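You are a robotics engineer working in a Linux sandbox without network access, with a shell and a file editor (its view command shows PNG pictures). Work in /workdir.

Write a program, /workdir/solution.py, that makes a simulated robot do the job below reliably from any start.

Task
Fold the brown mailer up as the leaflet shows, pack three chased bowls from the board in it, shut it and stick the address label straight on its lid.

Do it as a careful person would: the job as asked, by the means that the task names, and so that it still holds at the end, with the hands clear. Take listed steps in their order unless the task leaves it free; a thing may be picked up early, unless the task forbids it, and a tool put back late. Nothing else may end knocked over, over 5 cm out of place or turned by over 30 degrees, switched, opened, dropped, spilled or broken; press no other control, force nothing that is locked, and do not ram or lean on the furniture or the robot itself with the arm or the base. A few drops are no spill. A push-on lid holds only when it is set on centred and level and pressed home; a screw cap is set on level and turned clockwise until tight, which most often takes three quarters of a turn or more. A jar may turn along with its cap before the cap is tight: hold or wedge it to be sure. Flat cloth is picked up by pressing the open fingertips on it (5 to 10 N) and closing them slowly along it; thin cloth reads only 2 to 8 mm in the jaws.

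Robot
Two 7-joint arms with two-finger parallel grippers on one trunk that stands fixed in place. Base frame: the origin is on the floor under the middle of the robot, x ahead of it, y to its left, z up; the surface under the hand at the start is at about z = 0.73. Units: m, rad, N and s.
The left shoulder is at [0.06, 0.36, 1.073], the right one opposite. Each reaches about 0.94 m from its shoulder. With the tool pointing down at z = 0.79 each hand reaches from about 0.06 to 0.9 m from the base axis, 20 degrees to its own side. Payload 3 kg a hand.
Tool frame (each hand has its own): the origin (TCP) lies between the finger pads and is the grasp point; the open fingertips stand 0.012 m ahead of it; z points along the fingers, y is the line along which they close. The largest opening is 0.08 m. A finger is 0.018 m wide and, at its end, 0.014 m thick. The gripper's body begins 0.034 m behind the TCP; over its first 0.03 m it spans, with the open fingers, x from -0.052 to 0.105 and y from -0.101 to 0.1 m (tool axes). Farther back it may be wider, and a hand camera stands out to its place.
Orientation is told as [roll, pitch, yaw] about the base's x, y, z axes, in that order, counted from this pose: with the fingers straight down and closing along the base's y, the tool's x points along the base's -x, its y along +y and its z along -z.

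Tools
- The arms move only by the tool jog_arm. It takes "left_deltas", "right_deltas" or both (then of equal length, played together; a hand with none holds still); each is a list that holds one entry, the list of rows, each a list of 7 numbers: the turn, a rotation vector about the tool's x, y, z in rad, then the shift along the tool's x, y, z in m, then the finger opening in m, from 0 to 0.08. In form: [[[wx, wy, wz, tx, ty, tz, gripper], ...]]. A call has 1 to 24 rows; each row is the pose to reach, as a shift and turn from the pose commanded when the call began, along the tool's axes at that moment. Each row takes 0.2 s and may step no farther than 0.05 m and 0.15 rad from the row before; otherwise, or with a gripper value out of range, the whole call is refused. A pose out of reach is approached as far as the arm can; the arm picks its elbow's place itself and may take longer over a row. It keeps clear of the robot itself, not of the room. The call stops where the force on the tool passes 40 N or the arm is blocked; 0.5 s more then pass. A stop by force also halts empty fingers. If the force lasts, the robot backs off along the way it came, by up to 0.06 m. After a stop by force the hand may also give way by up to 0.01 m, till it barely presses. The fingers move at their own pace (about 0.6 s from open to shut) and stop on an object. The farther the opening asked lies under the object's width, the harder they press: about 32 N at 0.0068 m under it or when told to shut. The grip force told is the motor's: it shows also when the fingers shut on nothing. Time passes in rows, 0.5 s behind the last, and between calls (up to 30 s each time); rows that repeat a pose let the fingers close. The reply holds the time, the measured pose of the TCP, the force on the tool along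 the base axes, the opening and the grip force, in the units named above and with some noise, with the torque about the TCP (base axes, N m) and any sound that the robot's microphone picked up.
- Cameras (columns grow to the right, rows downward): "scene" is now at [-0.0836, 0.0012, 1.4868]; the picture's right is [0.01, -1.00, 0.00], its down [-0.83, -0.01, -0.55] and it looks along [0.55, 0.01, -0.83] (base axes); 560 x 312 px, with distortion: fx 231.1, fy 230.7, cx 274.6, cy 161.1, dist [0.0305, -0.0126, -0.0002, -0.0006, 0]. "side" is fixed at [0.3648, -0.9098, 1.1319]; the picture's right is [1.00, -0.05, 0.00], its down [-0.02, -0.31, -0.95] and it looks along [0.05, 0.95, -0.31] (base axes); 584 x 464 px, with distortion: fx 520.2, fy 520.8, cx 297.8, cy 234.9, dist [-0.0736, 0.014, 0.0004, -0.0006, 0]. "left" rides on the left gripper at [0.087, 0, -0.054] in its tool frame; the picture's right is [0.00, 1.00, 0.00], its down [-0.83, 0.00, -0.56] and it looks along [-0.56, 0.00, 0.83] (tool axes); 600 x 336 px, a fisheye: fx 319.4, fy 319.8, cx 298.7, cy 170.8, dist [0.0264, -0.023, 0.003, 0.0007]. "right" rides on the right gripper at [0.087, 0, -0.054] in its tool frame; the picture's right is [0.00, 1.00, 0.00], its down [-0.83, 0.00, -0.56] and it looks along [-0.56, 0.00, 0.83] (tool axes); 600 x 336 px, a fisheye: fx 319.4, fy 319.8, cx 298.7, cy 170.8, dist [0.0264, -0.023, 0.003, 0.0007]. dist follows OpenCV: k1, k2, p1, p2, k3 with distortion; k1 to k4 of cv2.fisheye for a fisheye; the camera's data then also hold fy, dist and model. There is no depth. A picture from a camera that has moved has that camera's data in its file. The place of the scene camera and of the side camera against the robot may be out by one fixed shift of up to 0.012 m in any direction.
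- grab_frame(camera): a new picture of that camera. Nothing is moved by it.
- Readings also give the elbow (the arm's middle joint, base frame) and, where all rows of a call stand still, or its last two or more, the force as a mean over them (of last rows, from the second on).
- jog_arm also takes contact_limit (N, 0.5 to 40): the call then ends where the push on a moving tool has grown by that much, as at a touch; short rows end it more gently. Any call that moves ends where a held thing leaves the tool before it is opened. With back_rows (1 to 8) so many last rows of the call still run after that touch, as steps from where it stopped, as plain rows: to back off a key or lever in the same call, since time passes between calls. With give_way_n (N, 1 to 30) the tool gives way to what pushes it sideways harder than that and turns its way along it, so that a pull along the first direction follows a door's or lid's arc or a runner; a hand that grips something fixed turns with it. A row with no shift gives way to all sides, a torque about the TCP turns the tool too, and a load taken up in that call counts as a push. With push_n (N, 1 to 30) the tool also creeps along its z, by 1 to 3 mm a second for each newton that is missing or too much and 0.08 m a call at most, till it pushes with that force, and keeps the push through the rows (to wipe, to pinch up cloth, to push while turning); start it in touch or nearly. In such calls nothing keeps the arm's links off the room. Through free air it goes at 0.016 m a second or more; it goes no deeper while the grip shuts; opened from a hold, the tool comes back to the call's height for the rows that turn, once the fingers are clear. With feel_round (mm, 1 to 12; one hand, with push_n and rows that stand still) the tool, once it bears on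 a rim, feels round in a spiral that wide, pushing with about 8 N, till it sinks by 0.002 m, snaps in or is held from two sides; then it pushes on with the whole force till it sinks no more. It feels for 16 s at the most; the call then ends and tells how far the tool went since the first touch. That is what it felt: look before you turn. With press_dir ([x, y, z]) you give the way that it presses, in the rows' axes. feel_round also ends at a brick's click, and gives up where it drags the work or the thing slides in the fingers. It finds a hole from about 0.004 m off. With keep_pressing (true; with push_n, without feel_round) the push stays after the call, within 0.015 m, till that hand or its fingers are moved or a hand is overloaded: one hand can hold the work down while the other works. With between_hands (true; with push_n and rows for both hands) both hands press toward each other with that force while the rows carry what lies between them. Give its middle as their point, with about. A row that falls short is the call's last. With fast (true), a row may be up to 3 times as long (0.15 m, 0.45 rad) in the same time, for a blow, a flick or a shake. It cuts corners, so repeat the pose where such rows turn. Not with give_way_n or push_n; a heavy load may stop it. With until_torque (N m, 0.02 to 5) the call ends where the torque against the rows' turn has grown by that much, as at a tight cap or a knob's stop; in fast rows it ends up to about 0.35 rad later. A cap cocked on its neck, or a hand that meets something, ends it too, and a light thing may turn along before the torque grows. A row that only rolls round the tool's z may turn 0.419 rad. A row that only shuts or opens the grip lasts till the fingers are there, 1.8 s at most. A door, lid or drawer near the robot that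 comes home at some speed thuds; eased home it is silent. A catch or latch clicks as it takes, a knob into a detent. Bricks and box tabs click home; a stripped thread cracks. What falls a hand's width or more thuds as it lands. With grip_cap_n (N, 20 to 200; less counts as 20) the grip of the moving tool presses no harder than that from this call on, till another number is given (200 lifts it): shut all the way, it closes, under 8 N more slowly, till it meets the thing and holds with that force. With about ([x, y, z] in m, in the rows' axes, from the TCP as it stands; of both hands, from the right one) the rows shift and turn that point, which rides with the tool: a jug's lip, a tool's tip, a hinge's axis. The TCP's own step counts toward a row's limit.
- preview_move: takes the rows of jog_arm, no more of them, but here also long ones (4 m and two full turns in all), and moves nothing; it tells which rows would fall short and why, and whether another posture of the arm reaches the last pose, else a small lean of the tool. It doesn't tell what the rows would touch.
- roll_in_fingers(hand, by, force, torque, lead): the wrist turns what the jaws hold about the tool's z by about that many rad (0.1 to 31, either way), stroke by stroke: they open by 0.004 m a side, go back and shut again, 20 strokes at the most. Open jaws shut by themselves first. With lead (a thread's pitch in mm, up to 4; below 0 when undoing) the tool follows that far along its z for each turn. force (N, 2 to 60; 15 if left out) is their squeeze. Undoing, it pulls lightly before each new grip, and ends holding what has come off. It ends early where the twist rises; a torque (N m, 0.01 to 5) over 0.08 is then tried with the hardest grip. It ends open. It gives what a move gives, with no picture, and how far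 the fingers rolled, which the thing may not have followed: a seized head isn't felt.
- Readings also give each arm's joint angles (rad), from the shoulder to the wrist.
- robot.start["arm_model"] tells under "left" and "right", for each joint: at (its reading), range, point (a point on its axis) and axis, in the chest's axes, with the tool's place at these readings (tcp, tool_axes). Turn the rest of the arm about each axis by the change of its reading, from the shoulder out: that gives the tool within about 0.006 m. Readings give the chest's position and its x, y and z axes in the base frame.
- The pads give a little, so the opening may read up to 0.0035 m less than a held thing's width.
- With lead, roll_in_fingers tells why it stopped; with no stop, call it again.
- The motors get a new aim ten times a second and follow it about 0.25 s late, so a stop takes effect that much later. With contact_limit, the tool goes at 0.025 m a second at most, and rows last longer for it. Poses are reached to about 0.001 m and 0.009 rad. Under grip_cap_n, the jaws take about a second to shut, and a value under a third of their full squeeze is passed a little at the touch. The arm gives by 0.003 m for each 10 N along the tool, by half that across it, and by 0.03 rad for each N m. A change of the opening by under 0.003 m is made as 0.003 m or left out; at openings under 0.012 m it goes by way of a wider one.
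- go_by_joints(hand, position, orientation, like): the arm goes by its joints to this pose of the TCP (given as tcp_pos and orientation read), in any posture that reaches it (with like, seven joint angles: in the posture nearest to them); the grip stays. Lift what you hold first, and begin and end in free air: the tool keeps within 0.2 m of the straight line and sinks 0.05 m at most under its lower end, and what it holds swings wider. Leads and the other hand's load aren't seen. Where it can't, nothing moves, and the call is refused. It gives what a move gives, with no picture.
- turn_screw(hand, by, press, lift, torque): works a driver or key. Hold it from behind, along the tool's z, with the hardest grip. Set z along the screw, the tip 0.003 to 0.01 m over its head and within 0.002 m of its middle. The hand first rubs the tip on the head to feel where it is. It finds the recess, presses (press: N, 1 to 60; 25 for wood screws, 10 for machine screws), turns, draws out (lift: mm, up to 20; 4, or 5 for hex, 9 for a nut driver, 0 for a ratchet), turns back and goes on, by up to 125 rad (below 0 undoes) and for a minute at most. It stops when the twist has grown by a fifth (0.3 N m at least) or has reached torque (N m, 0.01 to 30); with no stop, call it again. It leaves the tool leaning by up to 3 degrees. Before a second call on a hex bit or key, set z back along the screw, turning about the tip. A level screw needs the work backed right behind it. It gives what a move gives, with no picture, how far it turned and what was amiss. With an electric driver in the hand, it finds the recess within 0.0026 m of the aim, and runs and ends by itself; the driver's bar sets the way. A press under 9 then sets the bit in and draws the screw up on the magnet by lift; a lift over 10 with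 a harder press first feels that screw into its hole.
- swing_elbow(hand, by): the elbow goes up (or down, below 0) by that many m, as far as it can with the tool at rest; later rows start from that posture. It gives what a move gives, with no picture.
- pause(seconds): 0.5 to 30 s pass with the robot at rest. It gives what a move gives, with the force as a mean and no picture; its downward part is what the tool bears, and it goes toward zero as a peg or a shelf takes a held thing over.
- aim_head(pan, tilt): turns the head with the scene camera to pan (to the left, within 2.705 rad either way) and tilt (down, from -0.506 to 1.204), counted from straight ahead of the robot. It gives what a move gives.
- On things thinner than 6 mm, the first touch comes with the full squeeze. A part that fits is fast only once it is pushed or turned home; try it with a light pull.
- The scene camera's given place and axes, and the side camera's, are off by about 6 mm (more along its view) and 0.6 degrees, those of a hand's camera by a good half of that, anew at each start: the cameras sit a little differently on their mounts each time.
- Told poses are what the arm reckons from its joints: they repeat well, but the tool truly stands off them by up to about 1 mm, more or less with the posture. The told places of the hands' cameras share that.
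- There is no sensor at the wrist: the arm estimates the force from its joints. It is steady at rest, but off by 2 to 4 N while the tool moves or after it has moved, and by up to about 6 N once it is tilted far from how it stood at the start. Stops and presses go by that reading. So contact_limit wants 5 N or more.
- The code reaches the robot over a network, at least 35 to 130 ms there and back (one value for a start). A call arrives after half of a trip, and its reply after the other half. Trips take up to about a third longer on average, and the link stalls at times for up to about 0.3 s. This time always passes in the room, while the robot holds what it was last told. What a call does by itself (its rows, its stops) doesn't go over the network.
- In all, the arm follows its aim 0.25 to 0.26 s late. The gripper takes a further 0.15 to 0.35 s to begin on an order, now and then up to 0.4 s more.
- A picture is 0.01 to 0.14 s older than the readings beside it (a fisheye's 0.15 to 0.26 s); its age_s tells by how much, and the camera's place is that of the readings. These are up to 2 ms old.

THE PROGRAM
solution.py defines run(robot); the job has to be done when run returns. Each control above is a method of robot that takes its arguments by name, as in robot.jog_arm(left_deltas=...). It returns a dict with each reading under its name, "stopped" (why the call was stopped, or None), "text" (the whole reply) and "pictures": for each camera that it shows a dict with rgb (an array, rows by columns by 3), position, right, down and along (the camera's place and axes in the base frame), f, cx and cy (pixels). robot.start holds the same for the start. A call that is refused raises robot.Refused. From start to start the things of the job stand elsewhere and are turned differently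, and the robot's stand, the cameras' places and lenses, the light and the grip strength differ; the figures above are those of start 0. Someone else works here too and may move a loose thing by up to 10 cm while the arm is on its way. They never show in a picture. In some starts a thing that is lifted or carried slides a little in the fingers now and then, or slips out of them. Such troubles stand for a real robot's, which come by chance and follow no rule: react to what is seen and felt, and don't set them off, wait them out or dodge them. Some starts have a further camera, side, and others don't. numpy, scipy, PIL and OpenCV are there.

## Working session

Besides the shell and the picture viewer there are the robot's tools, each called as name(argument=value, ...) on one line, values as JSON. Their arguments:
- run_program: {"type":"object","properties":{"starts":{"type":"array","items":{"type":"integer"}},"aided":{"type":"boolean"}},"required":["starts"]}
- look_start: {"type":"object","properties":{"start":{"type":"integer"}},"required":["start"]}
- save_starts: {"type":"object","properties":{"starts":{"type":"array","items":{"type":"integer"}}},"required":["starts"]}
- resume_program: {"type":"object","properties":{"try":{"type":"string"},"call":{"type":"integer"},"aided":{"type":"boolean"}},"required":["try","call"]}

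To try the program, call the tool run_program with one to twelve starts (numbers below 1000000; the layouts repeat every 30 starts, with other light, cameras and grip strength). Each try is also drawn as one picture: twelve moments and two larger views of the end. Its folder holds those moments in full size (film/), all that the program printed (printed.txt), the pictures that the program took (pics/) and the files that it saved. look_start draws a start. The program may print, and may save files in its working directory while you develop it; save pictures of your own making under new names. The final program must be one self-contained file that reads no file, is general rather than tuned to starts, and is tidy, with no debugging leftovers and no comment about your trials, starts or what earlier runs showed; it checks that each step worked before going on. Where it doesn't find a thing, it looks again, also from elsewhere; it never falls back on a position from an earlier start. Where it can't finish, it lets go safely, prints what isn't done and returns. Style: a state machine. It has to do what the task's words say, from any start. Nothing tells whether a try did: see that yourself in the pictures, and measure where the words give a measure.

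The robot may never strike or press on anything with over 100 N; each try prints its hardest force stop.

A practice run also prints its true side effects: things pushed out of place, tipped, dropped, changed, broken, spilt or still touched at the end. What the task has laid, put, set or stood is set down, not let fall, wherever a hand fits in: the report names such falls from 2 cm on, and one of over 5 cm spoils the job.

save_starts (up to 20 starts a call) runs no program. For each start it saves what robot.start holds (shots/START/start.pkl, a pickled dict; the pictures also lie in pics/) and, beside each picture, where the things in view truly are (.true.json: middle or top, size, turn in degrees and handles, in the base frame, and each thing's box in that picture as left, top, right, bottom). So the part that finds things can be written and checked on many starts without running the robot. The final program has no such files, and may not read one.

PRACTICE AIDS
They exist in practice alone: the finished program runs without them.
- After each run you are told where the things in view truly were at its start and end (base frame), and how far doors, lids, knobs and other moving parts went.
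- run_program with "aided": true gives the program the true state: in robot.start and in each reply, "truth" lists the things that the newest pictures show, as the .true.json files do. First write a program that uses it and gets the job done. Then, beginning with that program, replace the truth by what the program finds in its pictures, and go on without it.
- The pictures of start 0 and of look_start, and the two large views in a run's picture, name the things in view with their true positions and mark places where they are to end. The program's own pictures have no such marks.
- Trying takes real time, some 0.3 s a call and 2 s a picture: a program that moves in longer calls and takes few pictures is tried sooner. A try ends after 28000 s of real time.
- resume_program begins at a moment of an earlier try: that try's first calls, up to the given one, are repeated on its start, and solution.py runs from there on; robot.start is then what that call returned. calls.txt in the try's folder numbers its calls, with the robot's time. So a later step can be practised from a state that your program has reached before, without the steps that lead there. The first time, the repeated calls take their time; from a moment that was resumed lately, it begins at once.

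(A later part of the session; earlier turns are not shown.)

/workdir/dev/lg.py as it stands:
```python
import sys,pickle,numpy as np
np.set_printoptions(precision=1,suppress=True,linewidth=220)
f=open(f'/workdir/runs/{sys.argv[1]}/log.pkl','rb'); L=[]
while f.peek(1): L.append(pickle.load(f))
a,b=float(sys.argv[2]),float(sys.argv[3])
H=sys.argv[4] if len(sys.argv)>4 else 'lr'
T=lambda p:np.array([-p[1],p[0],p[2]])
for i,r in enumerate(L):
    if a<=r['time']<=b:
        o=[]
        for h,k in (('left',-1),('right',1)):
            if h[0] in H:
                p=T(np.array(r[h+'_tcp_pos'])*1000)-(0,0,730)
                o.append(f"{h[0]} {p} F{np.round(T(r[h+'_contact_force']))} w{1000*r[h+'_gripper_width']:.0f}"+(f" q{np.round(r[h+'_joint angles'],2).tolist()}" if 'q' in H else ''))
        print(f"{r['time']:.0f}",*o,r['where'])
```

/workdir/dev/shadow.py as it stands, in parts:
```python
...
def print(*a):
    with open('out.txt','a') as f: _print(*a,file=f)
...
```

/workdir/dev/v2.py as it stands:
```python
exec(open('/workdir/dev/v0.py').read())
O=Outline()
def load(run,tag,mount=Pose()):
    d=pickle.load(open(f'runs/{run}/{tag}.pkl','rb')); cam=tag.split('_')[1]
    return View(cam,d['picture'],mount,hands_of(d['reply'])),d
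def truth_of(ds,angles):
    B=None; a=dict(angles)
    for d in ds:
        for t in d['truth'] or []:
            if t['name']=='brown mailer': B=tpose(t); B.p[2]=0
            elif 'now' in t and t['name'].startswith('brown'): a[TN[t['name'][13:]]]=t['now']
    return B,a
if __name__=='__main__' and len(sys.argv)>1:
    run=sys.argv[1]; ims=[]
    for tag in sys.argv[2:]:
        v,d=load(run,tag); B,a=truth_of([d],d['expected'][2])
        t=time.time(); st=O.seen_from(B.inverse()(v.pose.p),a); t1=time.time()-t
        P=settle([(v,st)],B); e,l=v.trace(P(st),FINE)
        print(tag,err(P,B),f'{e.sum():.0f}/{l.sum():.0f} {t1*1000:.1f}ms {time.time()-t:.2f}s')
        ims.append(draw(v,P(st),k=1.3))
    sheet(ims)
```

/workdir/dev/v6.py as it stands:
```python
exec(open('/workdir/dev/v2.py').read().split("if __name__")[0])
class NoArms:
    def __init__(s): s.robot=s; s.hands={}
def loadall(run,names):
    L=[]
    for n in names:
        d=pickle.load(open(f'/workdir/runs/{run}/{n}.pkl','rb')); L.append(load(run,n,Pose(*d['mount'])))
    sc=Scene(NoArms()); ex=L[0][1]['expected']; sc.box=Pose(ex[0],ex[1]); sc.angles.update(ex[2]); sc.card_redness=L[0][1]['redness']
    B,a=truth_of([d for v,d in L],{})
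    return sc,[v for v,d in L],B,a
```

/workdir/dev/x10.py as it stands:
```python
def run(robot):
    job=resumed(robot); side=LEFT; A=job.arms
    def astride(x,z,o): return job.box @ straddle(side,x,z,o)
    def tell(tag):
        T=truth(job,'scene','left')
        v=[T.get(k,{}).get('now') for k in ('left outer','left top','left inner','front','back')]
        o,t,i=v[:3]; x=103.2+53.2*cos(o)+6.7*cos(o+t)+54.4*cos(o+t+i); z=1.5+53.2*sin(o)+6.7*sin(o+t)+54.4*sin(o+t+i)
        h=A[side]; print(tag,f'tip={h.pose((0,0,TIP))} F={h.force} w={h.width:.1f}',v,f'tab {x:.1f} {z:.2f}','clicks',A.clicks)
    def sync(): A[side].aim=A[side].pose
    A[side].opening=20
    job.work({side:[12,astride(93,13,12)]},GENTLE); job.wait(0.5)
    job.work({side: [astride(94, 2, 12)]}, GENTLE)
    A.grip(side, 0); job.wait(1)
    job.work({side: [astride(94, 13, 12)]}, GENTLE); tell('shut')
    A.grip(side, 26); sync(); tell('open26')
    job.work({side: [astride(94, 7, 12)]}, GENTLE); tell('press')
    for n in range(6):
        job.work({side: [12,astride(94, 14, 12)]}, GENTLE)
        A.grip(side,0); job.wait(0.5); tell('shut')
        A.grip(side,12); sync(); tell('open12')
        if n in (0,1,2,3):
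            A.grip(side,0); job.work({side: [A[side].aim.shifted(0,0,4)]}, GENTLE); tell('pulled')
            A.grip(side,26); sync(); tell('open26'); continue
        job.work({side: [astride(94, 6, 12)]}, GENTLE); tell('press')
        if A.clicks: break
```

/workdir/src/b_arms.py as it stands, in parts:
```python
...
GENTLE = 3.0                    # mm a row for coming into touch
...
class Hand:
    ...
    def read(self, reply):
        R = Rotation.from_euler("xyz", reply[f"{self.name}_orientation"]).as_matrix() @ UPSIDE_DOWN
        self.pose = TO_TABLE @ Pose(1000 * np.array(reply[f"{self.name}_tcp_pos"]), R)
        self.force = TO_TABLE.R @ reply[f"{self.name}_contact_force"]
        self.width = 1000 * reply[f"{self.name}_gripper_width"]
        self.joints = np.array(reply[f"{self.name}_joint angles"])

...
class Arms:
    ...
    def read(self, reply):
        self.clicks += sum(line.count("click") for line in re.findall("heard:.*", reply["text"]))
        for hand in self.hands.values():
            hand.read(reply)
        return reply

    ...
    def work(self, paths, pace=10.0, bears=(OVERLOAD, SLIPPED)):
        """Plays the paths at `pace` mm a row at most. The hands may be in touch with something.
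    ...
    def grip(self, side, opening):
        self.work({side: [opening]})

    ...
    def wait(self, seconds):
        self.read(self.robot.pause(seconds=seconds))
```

```bash
cd /workdir; dev/o 094_start20 200
```

```text
shut tip=[-123.3  493.5   12.6] F=[-3.  -0.6  0. ] w=9.2 [90.0, 70.0, 110.0, 86.9, 91.6] tab 96.9 2.59 clicks 0
open26 tip=[-122.8  493.9   13.4] F=[ 1.7 -3.1 -1.5] w=26.5 [88.8, 72.0, 95.7, 86.9, 91.6] tab 85.3 3.99 clicks 0
press tip=[-122.7  494.8   11.7] F=[ 1.2 -5.3 12.1] w=26.4 [88.8, 75.1, 92.8, 86.9, 91.6] tab 85.4 3.61 clicks 0
shut tip=[-124.   494.6   13.5] F=[ 0.1 -0.8 -2. ] w=9.2 [90.0, 69.4, 110.6, 86.9, 91.6] tab 96.9 2.66 clicks 0
open12 tip=[-123.5  494.7   14.2] F=[-0.8 -1.2 -1.2] w=12.2 [89.7, 69.8, 107.6, 86.9, 91.6] tab 94.5 2.72 clicks 0
pulled tip=[-123.7  494.3   15.4] F=[ 0.2 -0.8 -5.1] w=9.2 [90.0, 69.2, 110.8, 86.8, 91.6] tab 96.9 2.68 clicks 0
open26 tip=[-123.4  494.6   18.1] F=[-0.2 -0.5  1.5] w=26.4 [88.8, 69.9, 96.5, 86.8, 91.6] tab 84.2 4.53 clicks 0
shut tip=[-123.8  495.2   16.4] F=[-0.1 -2.2  8. ] w=9.2 [90.0, 69.5, 110.6, 86.8, 91.6] tab 97.0 2.65 clicks 0
open12 tip=[-123.2  494.8   16.6] F=[ 2.7 -0.9  0.3] w=13.3 [89.5, 70.7, 103.7, 86.8, 91.6] tab 91.6 2.88 clicks 0
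pulled tip=[-123.7  494.4   16.6] F=[-0.9 -1.1 -0.3] w=9.2 [90.0, 69.3, 110.7, 86.8, 91.6] tab 96.9 2.67 clicks 0
open26 tip=[-123.2  494.5   18.1] F=[ 0.4 -1.8  0.5] w=26.4 [88.8, 69.6, 97.1, 86.8, 91.6] tab 84.5 4.49 clicks 0
shut tip=[-123.7  494.8   15.5] F=[ 0.3 -1.3  5.4] w=9.2 [90.0, 69.5, 110.6, 86.8, 91.6] tab 97.0 2.65 clicks 0
open12 tip=[-123.5  494.8   15.5] F=[ 1.2 -0.1 -1.6] w=12.6 [89.8, 69.7, 107.8, 86.8, 91.6] tab 94.5 2.71 clicks 0
pulled tip=[-123.2  494.5   16.7] F=[ 0.5 -0.8 -1.9] w=9.2 [90.0, 69.3, 110.8, 86.8, 91.6] tab 97.0 2.67 clicks 0
open26 tip=[-123.   494.6   17.8] F=[1.5 0.8 1.8] w=26.4 [88.8, 69.5, 97.1, 86.8, 91.6] tab 84.4 4.52 clicks 0
shut tip=[-123.9  494.7   15.7] F=[-0.6  1.2  5.9] w=9.2 [90.0, 69.2, 110.9, 86.8, 91.6] tab 97.0 2.68 clicks 0
open12 tip=[-123.2  494.6   15.7] F=[ 2.6 -0.7  0. ] w=13.3 [89.5, 70.4, 104.3, 86.8, 91.6] tab 91.9 2.88 clicks 0
pulled tip=[-123.8  494.2   16.5] F=[ 1.6  0.6 -4.2] w=9.2 [90.0, 69.2, 110.8, 86.8, 91.6] tab 96.9 2.68 clicks 0
open26 tip=[-123.6  494.7   18. ] F=[ 1.4 -0.1 -0.2] w=26.5 [88.8, 69.3, 97.5, 86.8, 91.6] tab 84.6 4.50 clicks 0
shut tip=[-123.7  493.9   15.5] F=[-0.5 -0.8  5.5] w=9.2 [90.0, 69.5, 110.6, 86.8, 91.6] tab 97.0 2.65 clicks 0
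open12 tip=[-123.6  493.8   15.5] F=[ 1.1 -0.6 -0.8] w=12.6 [89.8, 69.7, 107.8, 86.8, 91.6] tab 94.5 2.71 clicks 0
press tip=[-122.9  494.5   12.2] F=[-5.5 -7.3 20.7] w=12.2 [89.8, 70.0, 107.4, 86.8, 91.6] tab 94.4 2.68 clicks 0
shut tip=[-122.9  494.3   12.4] F=[ 0.2 -0.5 -0.1] w=9.2 [90.0, 69.3, 110.7, 86.8, 91.6] tab 96.9 2.67 clicks 0
open12 tip=[-122.2  494.4   12.7] F=[ 1.9  0.6 -0.7] w=13.4 [89.5, 70.2, 104.6, 86.7, 91.6] tab 92.0 2.89 clicks 0
press tip=[-122.2  494.8   12.4] F=[ 2.  -4.6 14.2] w=13.4 [89.5, 70.3, 104.5, 86.7, 91.6] tab 92.0 2.88 clicks 0
```

```bash
cd /workdir; python3 - <<'EOF'
s=open('dev/x10.py').read()
a=s.index("    for n in range(6)")
s=s[:a]+'''    for op in (9,8,7,6):
        job.work({side: [16,astride(92, 14, 16)]}, GENTLE)
        A.grip(side,op); job.wait(0.5); tell(f'light{op} {A.reply["left_finger_force"]}')
        for z in (9,6,3):
            job.work({side: [astride(92, z, 16)]}, 2); tell(f'press{z} {A.reply["left_finger_force"]}')
            if A.clicks: return
        job.work({side: [astride(92, 14, 16)]}, GENTLE)
'''
open('dev/x10.py','w').write(s)
EOF
dev/res 086_start20 402 x10.py
```

```text
try 086_start20 call 208 t 401.6 roll_side:27<fold_side:10
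```

resume_program(try="086_start20", call=208, aided=true)

```text
start 20: the program ran to its end; ended at 418 s after 22 calls; force stops 0; side effects: parcel flap is still touched; parcel left side is still touched; parcel left inner is still touched; parcel left roll is still touched; picture: runs/095_start20/film.png
truly, at the start (base frame, m): brown mailer middle [0.408, 0.052, 0.731], turned -116.0 degrees; chased bowl middle [0.545, 0.368, 0.751], turned -92.0 degrees; brown mailer inside top [0.412, 0.05, 0.733], turned -116.0 degrees; chased bowl middle [0.45, 0.372, 0.751], turned -92.0 degrees; chased bowl middle [0.355, 0.376, 0.751], turned -92.0 degrees; address label middle [0.451, -0.298, 0.805], turned -70.0 degrees; brown mailer right back ear middle [0.428, -0.098, 0.731], turned to 0.0 degrees (shut 90.0, open 0.0); brown mailer right outer wall middle [0.351, -0.065, 0.731], turned to -0.0 degrees (shut 90.0, open 0.0); brown mailer right wall top middle [0.338, -0.092, 0.731], turned to 0.0 degrees (shut 90.0, open 0.0); brown mailer back wall middle [0.485, 0.014, 0.731], turned to -0.0 degrees (shut 90.0, open 0.0); brown mailer right inner wall middle [0.325, -0.118, 0.731], turned to 0.0 degrees (shut 90.0, open 0.0); board middle [0.45, 0.372, 0.735], turned -92.0 degrees; brown mailer right front ear middle [0.277, -0.024, 0.731], turned to -0.0 degrees (shut 90.0, open 0.0); brown mailer right lid wing middle [0.513, -0.124, 0.731], turned to 0.0 degrees (shut 90.0, open 0.0); brown mailer front wall middle [0.332, 0.089, 0.731], turned to 0.0 degrees (shut 90.0, open 0.0); brown mailer lid middle [0.56, -0.023, 0.731], turned to -0.0 degrees (shut 90.0, open 0.0)
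truly, at the end (base frame, m): brown mailer middle [0.502, 0.024, 0.731], turned -90.0 degrees; chased bowl middle [0.545, 0.368, 0.751], turned -92.0 degrees; brown mailer inside top [0.506, 0.024, 0.733], turned -90.0 degrees; chased bowl middle [0.45, 0.372, 0.751], turned -92.0 degrees; chased bowl middle [0.355, 0.376, 0.751], turned -92.0 degrees; address label middle [0.451, -0.298, 0.805], turned -70.0 degrees; brown mailer left outer wall middle [0.501, 0.127, 0.758], turned to 89.6 degrees (shut 90.0, open 0.0); brown mailer left inner wall middle [0.501, 0.12, 0.759], turned to 98.3 degrees (shut 90.0, open 0.0); brown mailer left front ear middle [0.467, 0.124, 0.758], turned to 89.5 degrees (shut 90.0, open 0.0); brown mailer left wall top middle [0.501, 0.124, 0.785], turned to 82.1 degrees (shut 90.0, open 0.0); brown mailer tuck flap middle [0.55, 0.024, 0.922], turned to -0.5 degrees (shut 90.0, open 0.0); brown mailer lid middle [0.556, 0.024, 0.842], turned to 2.4 degrees (shut 90.0, open 0.0); brown mailer left lid wing middle [0.555, 0.135, 0.843], turned to -0.7 degrees (shut 90.0, open 0.0); brown mailer front wall middle [0.442, 0.023, 0.758], turned to 88.1 degrees (shut 90.0, open 0.0); brown mailer right lid wing middle [0.556, -0.087, 0.843], turned to -0.7 degrees (shut 90.0, open 0.0); brown mailer back wall middle [0.56, 0.024, 0.758], turned to 91.4 degrees (shut 90.0, open 0.0)
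truly, parts that move: brown mailer right back ear turns from 90 (shut) to 0 (open) degrees: 0 at the start, 0 to 0 on the way, 0 at the end; brown mailer right outer wall turns from 90 (shut) to 0 (open) degrees: -0 at the start, -0 to -0 on the way, -0 at the end; brown mailer right wall top turns from 90 (shut) to 0 (open) degrees: 0 at the start, 0 to 0 on the way, 0 at the end; brown mailer back wall turns from 90 (shut) to 0 (open) degrees: -0 at the start, -0 to 91.4 on the way, 91.4 at the end; brown mailer right inner wall turns from 90 (shut) to 0 (open) degrees: 0 at the start, 0 to 0 on the way, 0 at the end; brown mailer right front ear turns from 90 (shut) to 0 (open) degrees: -0 at the start, -0 to -0 on the way, -0 at the end; brown mailer right lid wing turns from 90 (shut) to 0 (open) degrees: 0 at the start, -0.7 to 0 on the way, -0.7 at the end; brown mailer front wall turns from 90 (shut) to 0 (open) degrees: 0 at the start, 0 to 88.1 on the way, 88.1 at the end
```

```bash
cd /workdir; dev/o 095_start20 200
```

```text
shut tip=[-123.4  493.7   12.7] F=[-2.8 -0.5  0.3] w=9.2 [90.0, 70.5, 109.6, 86.9, 91.4] tab 97.0 2.54 clicks 0
open26 tip=[-122.8  493.7   13.1] F=[-0.3 -1.1  0.5] w=26.2 [89.6, 76.2, 102.8, 86.9, 91.4] tab 95.7 1.96 clicks 0
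   !! heard: click, click t=413 
press tip=[-122.5  494.9   10.9] F=[ 1.4 -3.9 11.5] w=26.2 [90.1, 81.4, 97.7, 88.0, 91.4] tab 95.7 1.30 clicks 2
light9 2.7 tip=[-123.6  494.2   14.8] F=[-0.8 -1.5  0.9] w=9.9 [89.6, 81.6, 98.4, 88.1, 91.4] tab 96.6 1.33 clicks 2
press9 2.8 tip=[-123.6  495.6   10.9] F=[-2.2 -2.2  2.8] w=9.5 [89.6, 82.1, 98.3, 88.1, 91.4] tab 96.9 1.27 clicks 2
```

```bash
cd /workdir; python3 - <<'EOF'
s=open('dev/x10.py').read()
s=s.replace("job.work({side: [astride(94, 13, 12)]}, GENTLE); tell('shut')","job.work({side: [astride(94, 18, 12)]}, GENTLE); tell('shut')").replace("A.grip(side, 26); sync(); tell('open26')","A.grip(side, 14); sync(); tell('open14')")
open('dev/x10.py','w').write(s)
EOF
dev/res 086_start20 402 x10.py
```

```text
try 086_start20 call 208 t 401.6 roll_side:27<fold_side:10
```

resume_program(try="086_start20", call=208, aided=true)

```text
start 20: the program ran to its end; ended at 418 s after 22 calls; force stops 0; side effects: parcel flap is still touched; parcel left side is still touched; parcel left inner is still touched; parcel left roll is still touched; picture: runs/096_start20/film.png
truly, at the start (base frame, m): brown mailer middle [0.408, 0.052, 0.731], turned -116.0 degrees; chased bowl middle [0.545, 0.368, 0.751], turned -92.0 degrees; brown mailer inside top [0.412, 0.05, 0.733], turned -116.0 degrees; chased bowl middle [0.45, 0.372, 0.751], turned -92.0 degrees; chased bowl middle [0.355, 0.376, 0.751], turned -92.0 degrees; address label middle [0.451, -0.298, 0.805], turned -70.0 degrees; brown mailer right back ear middle [0.428, -0.098, 0.731], turned to 0.0 degrees (shut 90.0, open 0.0); brown mailer right outer wall middle [0.351, -0.065, 0.731], turned to -0.0 degrees (shut 90.0, open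 0.0); brown mailer right wall top middle [0.338, -0.092, 0.731], turned to 0.0 degrees (shut 90.0, open 0.0); brown mailer back wall middle [0.485, 0.014, 0.731], turned to -0.0 degrees (shut 90.0, open 0.0); brown mailer right inner wall middle [0.325, -0.118, 0.731], turned to 0.0 degrees (shut 90.0, open 0.0); board middle [0.45, 0.372, 0.735], turned -92.0 degrees; brown mailer right front ear middle [0.277, -0.024, 0.731], turned to -0.0 degrees (shut 90.0, open 0.0); brown mailer right lid wing middle [0.513, -0.124, 0.731], turned to 0.0 degrees (shut 90.0, open 0.0); brown mailer front wall middle [0.332, 0.089, 0.731], turned to 0.0 degrees (shut 90.0, open 0.0); brown mailer lid middle [0.56, -0.023, 0.731], turned to -0.0 degrees (shut 90.0, open 0.0)
truly, at the end (base frame, m): brown mailer middle [0.501, 0.024, 0.731], turned -90.0 degrees; chased bowl middle [0.545, 0.368, 0.751], turned -92.0 degrees; brown mailer inside top [0.505, 0.024, 0.733], turned -90.0 degrees; chased bowl middle [0.45, 0.372, 0.751], turned -92.0 degrees; chased bowl middle [0.355, 0.376, 0.751], turned -92.0 degrees; address label middle [0.451, -0.298, 0.805], turned -70.0 degrees; brown mailer left outer wall middle [0.501, 0.127, 0.758], turned to 89.9 degrees (shut 90.0, open 0.0); brown mailer left inner wall middle [0.501, 0.12, 0.76], turned to 100.0 degrees (shut 90.0, open 0.0); brown mailer left front ear middle [0.467, 0.123, 0.758], turned to 89.6 degrees (shut 90.0, open 0.0); brown mailer left wall top middle [0.501, 0.123, 0.785], turned to 80.0 degrees (shut 90.0, open 0.0); brown mailer tuck flap middle [0.55, 0.024, 0.922], turned to -0.4 degrees (shut 90.0, open 0.0); brown mailer lid middle [0.555, 0.024, 0.842], turned to 2.3 degrees (shut 90.0, open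 0.0); brown mailer left lid wing middle [0.555, 0.135, 0.843], turned to -0.7 degrees (shut 90.0, open 0.0); brown mailer front wall middle [0.441, 0.023, 0.758], turned to 87.9 degrees (shut 90.0, open 0.0); brown mailer right lid wing middle [0.556, -0.087, 0.843], turned to -0.7 degrees (shut 90.0, open 0.0); brown mailer back wall middle [0.56, 0.024, 0.758], turned to 91.4 degrees (shut 90.0, open 0.0)
truly, parts that move: brown mailer right back ear turns from 90 (shut) to 0 (open) degrees: 0 at the start, 0 to 0 on the way, 0 at the end; brown mailer right outer wall turns from 90 (shut) to 0 (open) degrees: -0 at the start, -0 to -0 on the way, -0 at the end; brown mailer right wall top turns from 90 (shut) to 0 (open) degrees: 0 at the start, 0 to 0 on the way, 0 at the end; brown mailer back wall turns from 90 (shut) to 0 (open) degrees: -0 at the start, -0 to 91.5 on the way, 91.4 at the end; brown mailer right inner wall turns from 90 (shut) to 0 (open) degrees: 0 at the start, 0 to 0 on the way, 0 at the end; brown mailer right front ear turns from 90 (shut) to 0 (open) degrees: -0 at the start, -0 to -0 on the way, -0 at the end; brown mailer right lid wing turns from 90 (shut) to 0 (open) degrees: 0 at the start, -0.7 to 0 on the way, -0.7 at the end; brown mailer front wall turns from 90 (shut) to 0 (open) degrees: 0 at the start, 0 to 87.9 on the way, 87.9 at the end
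```

```bash
cd /workdir; dev/o 096_start20 200
```

```text
shut tip=[-124.2  493.9   16. ] F=[-3.4 -1.5 -7.2] w=9.2 [90.0, 70.2, 109.9, 86.9, 91.5] tab 97.0 2.57 clicks 0
open14 tip=[-123.1  494.1   18.5] F=[-0.1 -3.3  0.6] w=14.3 [89.8, 69.6, 108.9, 86.9, 91.4] tab 95.5 2.68 clicks 0
press tip=[-123.   495.5   12.2] F=[-0.5 -3.4 11.7] w=14.3 [89.9, 69.8, 108.7, 86.9, 91.4] tab 95.5 2.65 clicks 0
light9 4.3 tip=[-123.4  494.3   13.3] F=[-2.7 -0.6  0.6] w=10.2 [90.0, 69.2, 109.5, 86.9, 91.4] tab 95.7 2.69 clicks 0
   !! heard: click, click t=418 
press9 3.0 tip=[-123.6  494.7   11.4] F=[-2.5 -1.7  4.4] w=9.7 [89.9, 80.0, 100.0, 87.9, 91.4] tab 96.6 1.47 clicks 2
```

```bash
cd /workdir; cat src/d_view.py src/d_scene.py; python3 dev/lg.py 086_start8 385 412
```

```text
# ---------------------------------------------------------------- pictures

COARSE, MEDIUM, FINE = 3.5, 1.5, 0.5    # blurs of the edge map, in pixels
FAINT_EDGE = 0.025                      # change of log brightness per pixel
MISSING_EDGE = 0.3                      # what a pixel of outline costs where the picture shows no edge


class View:
    """One picture with the place of its camera, and a map of the edges that it shows."""

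    def __init__(self, camera, picture, mount, hands):
        self.camera, self.picture = camera, picture
        axes = np.column_stack([picture[axis] for axis in ("right", "down", "along")])
        self.told = TO_TABLE @ Pose(1000 * np.array(picture["position"]), axes)
        self.pose = self.told @ mount
        self.colours = cv2.GaussianBlur(np.log(np.float32(picture["rgb"]) + 12), (0, 0), 0.7)
        self.open = self.unblocked(hands)
        self.edges = self.edge_maps(self.colours)

    def edge_maps(self, image):
        dx, dy = (cv2.Sobel(image, -1, *order, scale=1 / 8) for order in ((1, 0), (0, 1)))
        xx, xy, yy = (dx * dx).sum(2), (dx * dy).sum(2), (dy * dy).sum(2)
        energy = cv2.GaussianBlur(xx + yy, (0, 0), 2) + FAINT_EDGE ** 2
        edges = np.dstack([(yy - xx) / energy, -2 * xy / energy, np.ones_like(xx)]) * self.open[..., None]
        return {blur: cv2.GaussianBlur(edges, (0, 0), blur) for blur in (COARSE, MEDIUM, FINE)}

    def of_white(self):
        """The same view with nothing but the edges of white paper, whose print is wiped out."""
        blue = cv2.morphologyEx(self.colours[..., 2], cv2.MORPH_CLOSE, np.ones((5, 5)))
        paper = np.clip(blue - np.median(self.colours[..., 2][self.open > 0]), 0.5, 1.0)
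        view = copy.copy(self)
        view.edges = self.edge_maps(np.dstack([paper] * 3))
        return view

    def about(self, frame):
        """The same view, for things that are placed in this frame."""
        view = copy.copy(self)
        view.pose = frame.inverse() @ self.pose
        return view

    def unblocked(self, hands):
        """The part of the picture that the grippers leave open."""
        mask = np.ones(self.colours.shape[:2], np.uint8)
        corners = np.array(list(np.ndindex(3, 3, 3))) / 2
        for hand in hands:
            for low, high in hand_boxes(hand.width)[:6 if hand.name == self.camera else None]:
                points = hand.pose(low - 2 + corners * (high - low + 4))
                points = points[self.pose.inverse()(points)[:, 2] > 5]
                if len(points):
                    cv2.fillConvexPoly(mask, cv2.convexHull(np.int32(self.project(points))), 0)
        return np.float32(cv2.erode(mask, np.ones((7, 7))))

    def project(self, points):
        local, lens = self.pose.inverse()(points), self.picture["dist"]
        x, y, z = local[..., 0], local[..., 1], local[..., 2]
        if self.picture["model"] == "fisheye":
            radius = np.hypot(x, y) + 1e-9
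            angle = np.minimum(np.arctan2(radius, z), 1.4)
            scale = angle * np.polyval([*lens[::-1], 1], angle ** 2) / radius
            x, y = x * scale, y * scale
        else:
            x, y = (np.clip(value / np.maximum(z, 1), -2, 2) for value in (x, y))
            r2 = np.minimum(x * x + y * y, 3)
            scale = np.polyval([lens[4], lens[1], lens[0], 1], r2)
            x, y = (x * scale + 2 * lens[2] * x * y + lens[3] * (r2 + 2 * x * x),
                    y * scale + 2 * lens[3] * x * y + lens[2] * (r2 + 2 * y * y))
        return np.stack([self.picture["f"] * x + self.picture["cx"], self.picture["fy"] * y + self.picture["cy"]], -1)

    def sample(self, image, pixels):
        rows = np.float32(pixels).reshape(-1, pixels.shape[-2], 2)
        values = [cv2.remap(image, rows[n:n + 30000], None, cv2.INTER_LINEAR) for n in range(0, len(rows), 30000)]
        return np.concatenate(values).reshape(*pixels.shape[:-1], -1)

    def shows(self, points):
        return self.sample(self.open, self.project(points))[..., 0]

    def redness(self, points):
        return self.sample(self.colours, self.project(points)) @ (1, 0, -1)

    def trace(self, strokes, blur):
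        """For short strokes (pairs of points): how strongly an edge runs along each, and how much of it is in view."""
        first, last = self.project(strokes[..., 0, :]), self.project(strokes[..., 1, :])
        x, y = np.moveaxis(last - first, -1, 0)
        length = np.hypot(x, y) + 1e-9
        straight, diagonal, shown = np.moveaxis(self.sample(self.edges[blur], (first + last) / 2), -1, 0)
        return (straight * (x * x - y * y) + diagonal * 2 * x * y) / length, shown * length

    def support(self, strokes, blur):
        """How well the picture bears an outline out, in pixels of edge."""
        if not strokes.size:
            return np.zeros(strokes.shape[:-3])
        edge, length = self.trace(strokes, blur)
        return (edge - MISSING_EDGE * length).sum(-1)


def strokes_of(outline, spacing):
    points, directions = along(outline, spacing)
    return points[:, None] + directions[:, None] * [[-spacing / 2], [spacing / 2]]


def circle(radius):
    return np.array([(radius * cos(angle), radius * sin(angle), 0) for angle in range(0, 360, 10)])


def climb(score, count):
    """The nearest peak of a smooth function of `count` values, starting from zero."""
    def descent(values):
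        slope = [(score(values - step) - score(values + step)) / 0.5 for step in 0.25 * np.eye(count)]
        return -score(values), np.array(slope)

    return optimize.minimize(descent, np.zeros(count), jac=True, method="L-BFGS-B", bounds=[(-12, 12)] * count,
                             options={"maxiter": 10 + 2 * count, "maxls": 6, "ftol": 1e-5}).x


def nudged(pose, x, y, yaw):
    return flat(pose.p[0] + x, pose.p[1] + y, yaw_of(pose) + yaw, pose.p[2])


def support(sights, pose, blur):
    """Sums up how well outlines, each paired with a view, fit at this pose."""
    return sum(view.support(pose(strokes), blur) for view, strokes in sights)


def settle(sights, pose):
    """The pose near the given one at which the outlines fit best."""
    for blur in (COARSE, MEDIUM, FINE):
        pose = nudged(pose, *climb(lambda values: support(sights, nudged(pose, *values), blur), 3))
    return pose


def search(sights, pose, reach, turns, spacing, count=4, blur=COARSE):
    """The `count` best poses, far enough apart, within `reach` (x, y) of the given one and turned by one of `turns`."""
    axes = [np.arange(-size, size + 1, spacing) for size in reach]
    shifts = np.stack(np.meshgrid(*axes, 0, indexing="ij"), -1).reshape(-1, 3)
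    sparse = [(view, strokes[::len(strokes) // 100 + 1]) for view, strokes in sights]
    scores = np.array([sum(view.support(nudged(pose, 0, 0, yaw)(strokes) + shifts[:, None, None], blur)
                           for view, strokes in sparse) for yaw in turns])
    found = []
    for _ in range(count):
        row, column = np.unravel_index(scores.argmax(), scores.shape)
        found.append(nudged(pose, *shifts[column, :2], turns[row]))
        scores[:, np.linalg.norm(shifts - shifts[column], axis=1) < 2.5 * spacing] = -np.inf
    return found


class Outline:
    """The edges and creases of the mailer, cut into short strokes."""

    SPACING, CORNER = 6.0, vec(-230, -130)

    def __init__(self):
        self.chart = np.full((430, 460), -1, np.int32)
        for number, panel in enumerate(PANELS.values()):
            cv2.fillPoly(self.chart, [np.int32(16 * (panel[3][:, :2] - self.CORNER))], number, shift=4)
        pieces = []
        for number, (_, crease, axis, outline) in enumerate(PANELS.values()):
            for point, direction in zip(*along(outline, self.SPACING)):
                outward = np.cross(direction, EZ)
                outward *= 1 if self.panel_at(point - 3 * outward) == number else -1
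                beyond = self.panel_at(point + 2 * outward)
                child = beyond if beyond >= 0 and list(PANELS.values())[beyond][0] == list(PANELS)[number] else -1
                if not number or np.linalg.norm(np.cross(point - crease, axis)) > 0.1:
                    pieces.append((number, child, point, direction, outward))
        self.panel, self.child, self.points, self.directions, self.outward = map(np.array, zip(*pieces))

    def panel_at(self, points):
        column, row = np.moveaxis(np.int32(np.clip(points[..., :2] - self.CORNER + 0.5, 0, (459, 429))), -1, 0)
        return self.chart[row, column]

    def seen_from(self, eye, angles):
        """The strokes that show from `eye`, all in the mailer's frame."""
        poses = fold(angles).values()
        turns, shifts = np.array([pose.R for pose in poses]), np.array([pose.p for pose in poses])
        points, directions, outward = (np.einsum("nij,nj->ni", turns[self.panel], values)
                                       for values in (self.points, self.directions, self.outward))
        points += shifts[self.panel]
        normal, next_normal = turns[self.panel, :, 2], turns[self.child, :, 2]
        facing, next_facing, edge_on = (((eye - points) * way).sum(1)[:, None] > 0 for way in (normal, next_normal, outward))
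        bend = (normal * next_normal).sum(1)
        corner = (normal + next_normal) / np.maximum(1 + bend, 0.8)[:, None] * np.where(facing & next_facing, 1, -0.6)
        points += MID * np.where(self.child[:, None] < 0, normal * np.where(facing, 1, -1) * ~edge_on, corner)
        local, eyes = (points - shifts[:, None]) @ turns, (eye - shifts[:, None]) @ turns
        share = (local[..., 2] - MID) / (local[..., 2] - eyes[..., 2] + 1e-9)
        crossed = self.panel_at(local + share[..., None] * (eyes - local)) == np.arange(len(turns))[:, None]
        hidden = (crossed & (share * np.linalg.norm(eye - points, axis=1) > 2.5) & (share < 1)).any(0)
        shown = ~hidden & ((self.child < 0) | (bend < 0.9))
        return self.apart(eye, points[shown], directions[shown])

    def apart(self, eye, points, directions):
        """Strokes through the points, shortened where they overlap as seen from `eye`, so that no edge counts twice."""
        distance = np.linalg.norm(points - eye, axis=1, keepdims=True)
        rays = (points - eye) / distance
        sideways = np.cross(rays, directions) + 1e-9
        size = np.linalg.norm(sideways, axis=1, keepdims=True)
        across, ahead = sideways / size @ rays.T, np.cross(sideways / size, rays) @ rays.T
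        overlap = np.maximum(1 - np.abs(ahead) / (self.SPACING * size / distance).T, 0) * np.exp(-(across / 0.007) ** 2)
        half = directions * self.SPACING / 2 / np.maximum(overlap.sum(1, keepdims=True), 1)
        return np.stack([points - half, points + half], 1)


# ---------------------------------------------------------------- seeing

MOUNT_PLAY = vec(2, 2, 5, 0.35, 0.35, 0.35)     # how far a hand's camera may sit off its told place and axes
CLEARLY_SEEN = 0.5                              # share of an outline along which edges must run
BOWL_RIM = strokes_of(circle(BOWL_RADIUS - 1), 4)
BOWL_SEATS = [vec(0, y, BOWL_HEIGHT) for y in (-95, 0, 95)]
LADEN_BOARD = np.vstack([strokes_of(rectangle(BOARD), 4)] + [BOWL_RIM + seat for seat in BOWL_SEATS])
TRAVEL = {"front": (0, 125), "back": (0, 110), "lid": (0, 92), "tuck": (0, 125),
          "ear": (-60, 115), "outer": (0, 90), "top": (0, 90), "wing": (0, 110)}
LABEL_RIM = strokes_of(rectangle(LABEL), 3)


def clearness(sights, pose):
    """The share of the outlines in view along which the pictures show an edge."""
    edge, length = np.sum([[values.sum() for values in view.trace(pose(strokes), FINE)] for view, strokes in sights], 0)
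    return edge / (length + 30)


def locate(sights, near, reach, turns, spacing, blur=COARSE):
    """The best pose within reach for outlines that are each paired with a view, or None if none fits."""
    poses = [settle(sights, pose) for pose in [near] + search(sights, near, reach, turns, spacing, blur=blur)]
    best = max(poses, key=lambda pose: support(sights, pose, FINE))
    return best if clearness(sights, best) > CLEARLY_SEEN else None


def is_apart(bowl, others):
    return all(np.linalg.norm(bowl - other) > 1.3 * BOWL_RADIUS for other in others)


def in_all(views, strokes):
    return [(view, strokes) for view in views]


class Scene(Layout):
    """Keeps the layout up to date from pictures."""

    def __init__(self, arms):
        super().__init__()
        self.arms, self.outline = arms, Outline()
        self.mounts = {camera: Pose() for camera in ("scene", *HAND.values())}
        self.card_redness = {}

    def view(self, camera):
        picture = self.arms.robot.grab_frame(camera=camera)["pictures"][camera]
        return View(camera, picture, self.mounts[camera], self.arms.hands.values())

    def views(self, *sides):
        self.arms.wait(0.5)
        return [self.view(HAND[side]) for side in sides]

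    def sights(self, views, angles):
        return [(view, self.outline.seen_from(self.box.inverse()(view.pose.p), angles)) for view in views]

    # ---- the first look round

    def find_blank(self, tilt):
        """Finds the flat blank roughly with the head's camera, and returns the view."""
        self.arms.read(self.arms.robot.aim_head(pan=0, tilt=tilt))
        self.arms.wait(0.5)
        view = self.view("scene")
        box = locate(self.sights([view], {}), flat(0, 520), (220, 230), np.arange(-180, 180, 6), 12, MEDIUM)
        if not box:
            raise Failed("the blank is not to be seen")
        self.box = box
        return view

    def take_stock(self, overview, views):
        """Finds all things from an overview and from views of the hands' cameras, which it calibrates."""
        rough = self.box
        self.box = locate(self.sights(views, {}), rough, (120, 120), np.arange(-12, 13, 3), 10) or rough
        self.calibrate(views)
        if any(clearness([sight], self.box) < CLEARLY_SEEN for sight in self.sights(views, {})):
            raise Failed("the views of the blank do not agree")
        overview.pose = self.box @ rough.inverse() @ overview.pose
        self.card_redness = {view.camera: np.median(view.redness(self.box(circle(45)))) for view in views}
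        self.edge = self.find_edge(views)
        views = [overview, *views]
        self.board = locate(in_all(views, LADEN_BOARD), flat(-360, self.edge + 200, 0, BOARD_HEIGHT),
                            (170, 170), np.arange(-90, 90, 5), 8)
        label = locate(in_all([view.of_white() for view in views], LABEL_RIM),
                       flat(320, self.edge + 150, 0, LABEL_HEIGHT), (176, 176), np.arange(-90, 90, 10), 8)
        if not (self.board and label):
            raise Failed("the board or the label is not to be seen")
        self.loose = list(self.board(BOWL_SEATS))
        self.set_label(label)

    def set_label(self, label):
        self.label, self.feeder = label, label @ Pose((0, FEEDER_BEHIND_LABEL, 0))

    def calibrate(self, views):
        """Fits the blank's pose together with how the hands' cameras truly sit on their mounts."""
        sights, start = self.sights(views, {}), self.box

        def assume(values):
            self.box = nudged(start, *values[:3] * (10, 10, 3))
            for camera, offset in zip(HAND.values(), values[3:].reshape(2, 6) * MOUNT_PLAY):
                self.mounts[camera] = Pose(offset[:3], Rotation.from_rotvec(offset[3:], degrees=True).as_matrix())
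            for view in views:
                view.pose = view.told @ self.mounts[view.camera]

        def pixels(values):
            assume(values)
            return np.concatenate([view.project(self.box(strokes)).ravel() for view, strokes in sights])

        def fit(values, blur):
            assume(values)
            return support(sights, self.box, blur) - 5 / blur * values @ values

        values = np.zeros(15)
        slopes = np.array([pixels(step) - pixels(values) for step in np.eye(15)])
        even = np.linalg.inv(np.linalg.cholesky(slopes @ slopes.T / slopes.shape[1] + 0.002 * np.eye(15)))
        for blur in (COARSE, MEDIUM, FINE):
            values += climb(lambda change: fit(values + change @ even, blur), 15) @ even
        assume(values)

    def find_edge(self, views):
        """The depth of the table's front edge: where its wood, redder than the card, begins."""
        x, y, _ = self.box.p
        depths = np.arange(y - 380, y - 20)
        grid = np.stack(np.meshgrid(np.arange(x - 300, x + 301, 10), depths, 0), -1)[:, :, 0]
        bare = self.outline.panel_at(self.box.inverse()(grid)) < 0
        wood = shown = 0
        for view in views:
            weight = view.shows(grid) * bare * (depths < view.pose.p[1])[:, None]
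            wood += (weight * (view.redness(grid) > self.card_redness[view.camera] - 0.08)).sum(1)
            shown += weight.sum(1)
        rise = np.correlate(wood / (shown + 5), [-1 / 30] * 30 + [1 / 10] * 10)
        if rise.max() < 0.5:
            raise Failed("the table's edge is not to be seen")
        return depths[rise.argmax() + 30] - 0.5

    # ---- keeping track

    def follow(self, views, creases):
        """Updates the mailer's pose and the angles of these creases; those in a tuple share one angle."""
        box = locate(self.sights(views, self.angles), self.box, (120, 120), np.arange(-24, 25, 6), 12)
        if not box:
            raise Failed("the mailer is not to be seen")
        self.box = box
        creases = [names if isinstance(names, tuple) else (names,) for names in creases]
        fits = [self.refit(views, creases, reaches) for reaches in ((12, 12), (120, 9))[:1 + bool(creases)]]
        _, self.box, angles = max(fits, key=lambda fit: fit[0])
        self.angles.update(angles)

    def refit(self, views, creases, reaches):
        """Fits the creases one by one and then the pose, once for each reach. Returns merit, pose and angles."""
        def merit(angles, blur):
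            surprise = sum(np.log1p(abs(angles[names[0]] - self.angles[names[0]]) / 3) for names in creases)
            return support(self.sights(views, angles), box, blur) - 10 * surprise

        def variants(names, reach, step):
            values = np.clip(angles[names[0]] + np.arange(-reach, reach + 1, step), *TRAVEL[names[0].split()[-1]])
            return [{**angles, **dict.fromkeys(names, value)} for value in np.unique(values)]

        box, angles = self.box, self.angles
        for reach in reaches:
            for names in creases:
                angles = max(variants(names, reach, 3), key=lambda angles: merit(angles, MEDIUM))
                angles = max(variants(names, 3, 1), key=lambda angles: merit(angles, FINE))
            box = settle(self.sights(views, angles), box)
        return merit(angles, FINE), box, angles

    def bowls_in(self, view, middle, reach):
        """The middles of golden rims with silver inside them, within reach of `middle` and at its height."""
        def redness(pose, radius):
            return np.median(view.redness(pose(circle(radius))))

        sights, rims = [(view, BOWL_RIM)], []
        poses = [settle(sights, pose) for pose in search(sights, Pose(middle), reach, [0], 4, 10, MEDIUM)]
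        for pose in sorted(poses, key=lambda pose: -clearness(sights, pose)):
            golden = max(redness(pose, 25), redness(pose, 26)) > redness(pose, 14) + 0.15
            if golden and clearness(sights, pose) > CLEARLY_SEEN and is_apart(pose.p, rims):
                rims.append(pose.p)
        return rims

    def find_loose_bowls(self, view):
        """Updates the bowls outside the mailer, as far as the view covers them."""
        def covered(bowl):
            return distance_to(flat(x, y), reach, bowl) < 0 and view.shows(bowl + circle(BOWL_RADIUS)).mean() > 0.8

        x, y, _ = view.pose((0, 0, view.pose.p[2])) + (0, 40, 0)
        reach, seen = (200, 180), []
        for z in (BOARD_HEIGHT, 0):
            seen += [rim for rim in self.bowls_in(view, (x, y, z + BOWL_HEIGHT), reach)
                     if (distance_to(self.board, BOARD, rim) < 0) == (z > 0)
                     and rim[1] > self.edge and not self.is_inside(rim) and is_apart(rim, seen)]
        self.loose = seen + [bowl for bowl in self.loose if is_apart(bowl, seen) and not covered(bowl)]

    def find_packed_bowls(self, view):
        rims = self.bowls_in(view, self.box((0, 0, CARD + BOWL_HEIGHT)), (76, 44))
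        self.packed = [self.box.inverse()(rim) for rim in rims if self.is_inside(rim)]

    def find_label(self, views, near, reach):
        """The label's pose within reach of `near` and in its plane, or None."""
        views = [view.of_white().about(near) for view in views]
        label = locate(in_all(views, LABEL_RIM), Pose(), reach, np.arange(-40, 41, 8), 6)
        return label and near @ label
386 l [-87.5 490.3  24.8] F[0. 0. 2.] w42 r [ 35.8 548.8 203.3] F[-2.  1.  7.] w3 roll_side:24<fold_side:10
387 l [-92.9 490.6  24.3] F[ 3.  0. -2.] w30 r [ 35.7 548.9 203.4] F[-2.  1.  6.] w3 roll_side:26<fold_side:10
388 l [-93.  490.6  24.3] F[ 3.  0. -2.] w30 r [ 35.7 548.9 203.4] F[-2.  1.  6.] w3 roll_side:27<fold_side:10
389 l [-95.4 491.1  26. ] F[ 8.  2. -0.] w22 r [ 34.4 548.5 203.7] F[-4.  1.  9.] w3 roll_side:26<fold_side:10
390 l [-95.6 491.2  25.9] F[8. 2. 0.] w21 r [ 34.2 548.7 203.7] F[-5.  1.  9.] w3 roll_side:27<fold_side:10
391 l [-98.6 491.2  26. ] F[10.  2.  1.] w13 r [ 34.2 548.6 203.4] F[-4.  1.  8.] w3 roll_side:26<fold_side:10
392 l [-98.7 491.2  26. ] F[9. 2. 1.] w13 r [ 34.1 548.6 203.4] F[-4.  1.  8.] w3 roll_side:27<fold_side:10
393 l [-98.8 491.1  23.9] F[ 6. -6. 22.] w13 r [ 33.9 548.2 203.3] F[-6.  2.  7.] w3 roll_side:28<fold_side:10
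395 l [-99.5 491.7  24. ] F[ 5. -5. 24.] w11 r [ 33.9 548.2 203.3] F[-6.  2.  7.] w3 roll_side:29<fold_side:10
396 l [-99.7 491.7  24.1] F[ 4. -5. 22.] w11 r [ 33.9 548.2 203.3] F[-6.  1.  7.] w3 roll_side:30<fold_side:10
398 l [-101.   490.6   25.2] F[ 8.  2. -2.] w9 r [ 33.9 548.6 203.7] F[-5.  1.  8.] w3 roll_side:31<fold_side:10
400 l [-101.   490.4   25.4] F[ 1. -0. -2.] w26 r [ 34.6 548.8 203.6] F[-3.  0.  9.] w3 roll_side:32<fold_side:10
401 l [-104.1  490.2   83.2] F[ 1. -0. -3.] w26 r [ 34.8 548.8 203.5] F[-2.  0.  8.] w3 roll_side:34<fold_side:10
402 l [-103.4  491.4   79.8] F[-0. -0. -1.] w0 r [ 34.9 548.8 203.4] F[-2.  0.  8.] w3 roll_side:35<fold_side:10
403 l [-103.4  491.4   79.8] F[-0. -0. -1.] w0 r [ 34.9 549.  203.5] F[-2.  0.  8.] w3 roll_side:36<fold_side:10
405 l [-102.1  492.5   69.4] F[ 1. -1.  3.] w0 r [ 35.1 549.  203.4] F[-4.  1.  8.] w3 roll_side:37<fold_side:10
406 l [-101.8  492.3   68.9] F[-3. -7. 29.] w0 r [ 35.2 548.5 203.4] F[-4.  0.  7.] w3 roll_side:38<fold_side:10
408 l [-101.8  492.3   68.9] F[-3. -8. 28.] w0 r [ 35.2 548.5 203.4] F[-3.  0.  7.] w3 roll_side:39<fold_side:10
409 l [-102.4  492.4   69.6] F[2. 1. 3.] w0 r [ 35.2 548.9 203.4] F[-3.  0.  8.] w3 roll_side:40<fold_side:10
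410 l [-103.3  491.6  111.7] F[-0.  0. -2.] w0 r [ 35.3 549.1 203.4] F[-2.  0.  8.] w3 roll_side:41<fold_side:10
411 l [-103.2  491.7  111.5] F[-0.  0. -2.] w0 r [ 35.5 549.  203.2] F[-0.  1.  1.] w3 let_go:1<fold_side:17
```

```bash
cd /workdir; cat dev/show.py; echo ------; cat dev/v10.py; echo -----; cat dev/v9.py | head -40
```

```text
import sys,pickle,numpy as np,cv2
run=sys.argv[1]; ims=[]
for t in sys.argv[2:]:
    d=pickle.load(open(f'/workdir/runs/{run}/{t}.pkl','rb')); im=np.array(d['picture']['rgb'])
    im=(255*(im/255.)**0.7).astype(np.uint8)
    im=cv2.resize(im,(600,336)); cv2.putText(im,t,(4,14),0,.5,(255,255,0),1); ims.append(im)
    tr={x['name'][13:]:x['now'] for x in d['truth'] or [] if 'now' in x}; print(t,tr)
if len(ims)%2: ims.append(ims[0]*0)
cv2.imwrite('/workdir/v/s.png',np.vstack([np.hstack(ims[i:i+2]) for i in range(0,len(ims),2)])[...,::-1])
------
exec(open('/workdir/dev/dry0.py').read())
for n in range(30):
    f=Fake(n,0,False); arms=Arms(f); o=[]
    for cam in ('left',):
        v=View(cam,f.start['pictures'][cam],Pose(),arms.hands.values())
        for t in f.start['truth']:
            if 'bowl' in t['name']:
                p=Pose(tpose(t).p+(0,0,11))
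                if v.shows(p(circle(27))).mean()>0.9:
                    p=settle([(v,BOWL_RIM)],p); r=lambda k:np.median(v.redness(p(circle(k))))
                    o.append(f'{max(r(25),r(26))-r(14):.2f}/{clearness([(v,BOWL_RIM)],p):.1f}')
    print(n,*o,end=' | ')
-----
exec(open('/workdir/dev/v6.py').read())
import glob
def feats(sc,view,middle,reach,T):
    sights=[(view,BOWL_RIM)]; seen=[]
    for pose in [settle(sights,p) for p in search(sights,Pose(middle),reach,[0],4,10,MEDIUM)]:
        if not is_apart(pose.p,seen): continue
        seen.append(pose.p); c=clearness(sights,pose)
        if c<0.35: continue
        e=min([np.linalg.norm((pose.p-t)[:2]) for t in T]+[999]); r=lambda k:np.median(view.redness(pose(circle(k))))
        yield e<8,round(e),round(c,2),round(view.shows(pose(circle(27))).mean(),2),round(r(14)-sc.card_redness[view.camera],2),round(max(r(25),r(26))-r(14),2),pose.p.round()
R=[]
for run in ('074_start7','074_start19'):
    for f in sorted(glob.glob(f'/workdir/runs/{run}/p*_left.pkl')):
        d=pickle.load(open(f,'rb')); w=d['where']
        if not ('find_bowl' in w or 'look_into' in w): continue
        sc,(v,),B,a=loadall(run,[os.path.basename(f)[:-4]])
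        T=[TO_TABLE(1000*np.array(t['centre'])) for t in d['truth'] if 'bowl' in t['name']]
        if 'find_bowl' in w:
            x,y,_=v.pose((0,0,v.pose.p[2])); R+=[(*o,f[-12:-9]) for o in feats(sc,v,(x,y+40,32),(200,180),T)]
        else: R+=[(*o,f[-12:-9]+'in') for o in feats(sc,v,sc.box((0,0,25)),(76,44),T)]
for r in sorted(R,key=lambda r:(r[0],r[2])): print(*r)
```

```bash
cd /workdir; cat dev/v6.py | head -40; python3 dev/show.py 086_start8 p25_left p26_left; python3 - <<'EOF'
import pickle
for n in ('p25_left','p26_left'):
    d=pickle.load(open(f'/workdir/runs/086_start8/{n}.pkl','rb')); print({k:round(v) for k,v in d['expected'][2].items()})
EOF
```

```text
exec(open('/workdir/dev/v2.py').read().split("if __name__")[0])
class NoArms:
    def __init__(s): s.robot=s; s.hands={}
def loadall(run,names):
    L=[]
    for n in names:
        d=pickle.load(open(f'/workdir/runs/{run}/{n}.pkl','rb')); L.append(load(run,n,Pose(*d['mount'])))
    sc=Scene(NoArms()); ex=L[0][1]['expected']; sc.box=Pose(ex[0],ex[1]); sc.angles.update(ex[2]); sc.card_redness=L[0][1]['redness']
    B,a=truth_of([d for v,d in L],{})
    return sc,[v for v,d in L],B,a
p25_left {'right front ear': -24.1, 'right outer wall': 0.5, 'front wall': 88.4, 'right wall top': 0.0, 'right inner wall': 0.0, 'right lid wing': -0.6, 'right back ear': -9.1, 'lid': 0.8, 'back wall': 77.4, 'tuck flap': 1.0}
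p26_left {'tuck flap': -0.1, 'lid': 3.2, 'right lid wing': -0.6, 'left lid wing': 0.4, 'back wall': 90.1, 'right back ear': -9.1, 'front wall': 88.4, 'left inner wall': 1.4, 'left back ear': 85.9, 'right outer wall': 0.5}
{'base': 0, 'front': 89, 'back': 77, 'lid': 0, 'tuck': 0, 'left front ear': 82, 'left back ear': 75, 'left wing': 0, 'left outer': 45, 'left top': 0, 'left inner': 0, 'right front ear': -25, 'right back ear': 0, 'right wing': 0, 'right outer': 0, 'right top': 0, 'right inner': 0}
{'base': 0, 'front': 89, 'back': 92, 'lid': 0, 'tuck': 0, 'left front ear': 82, 'left back ear': 75, 'left wing': 0, 'left outer': 45, 'left top': 0, 'left inner': 0, 'right front ear': -25, 'right back ear': 0, 'right wing': 0, 'right outer': 0, 'right top': 0, 'right inner': 0}
```

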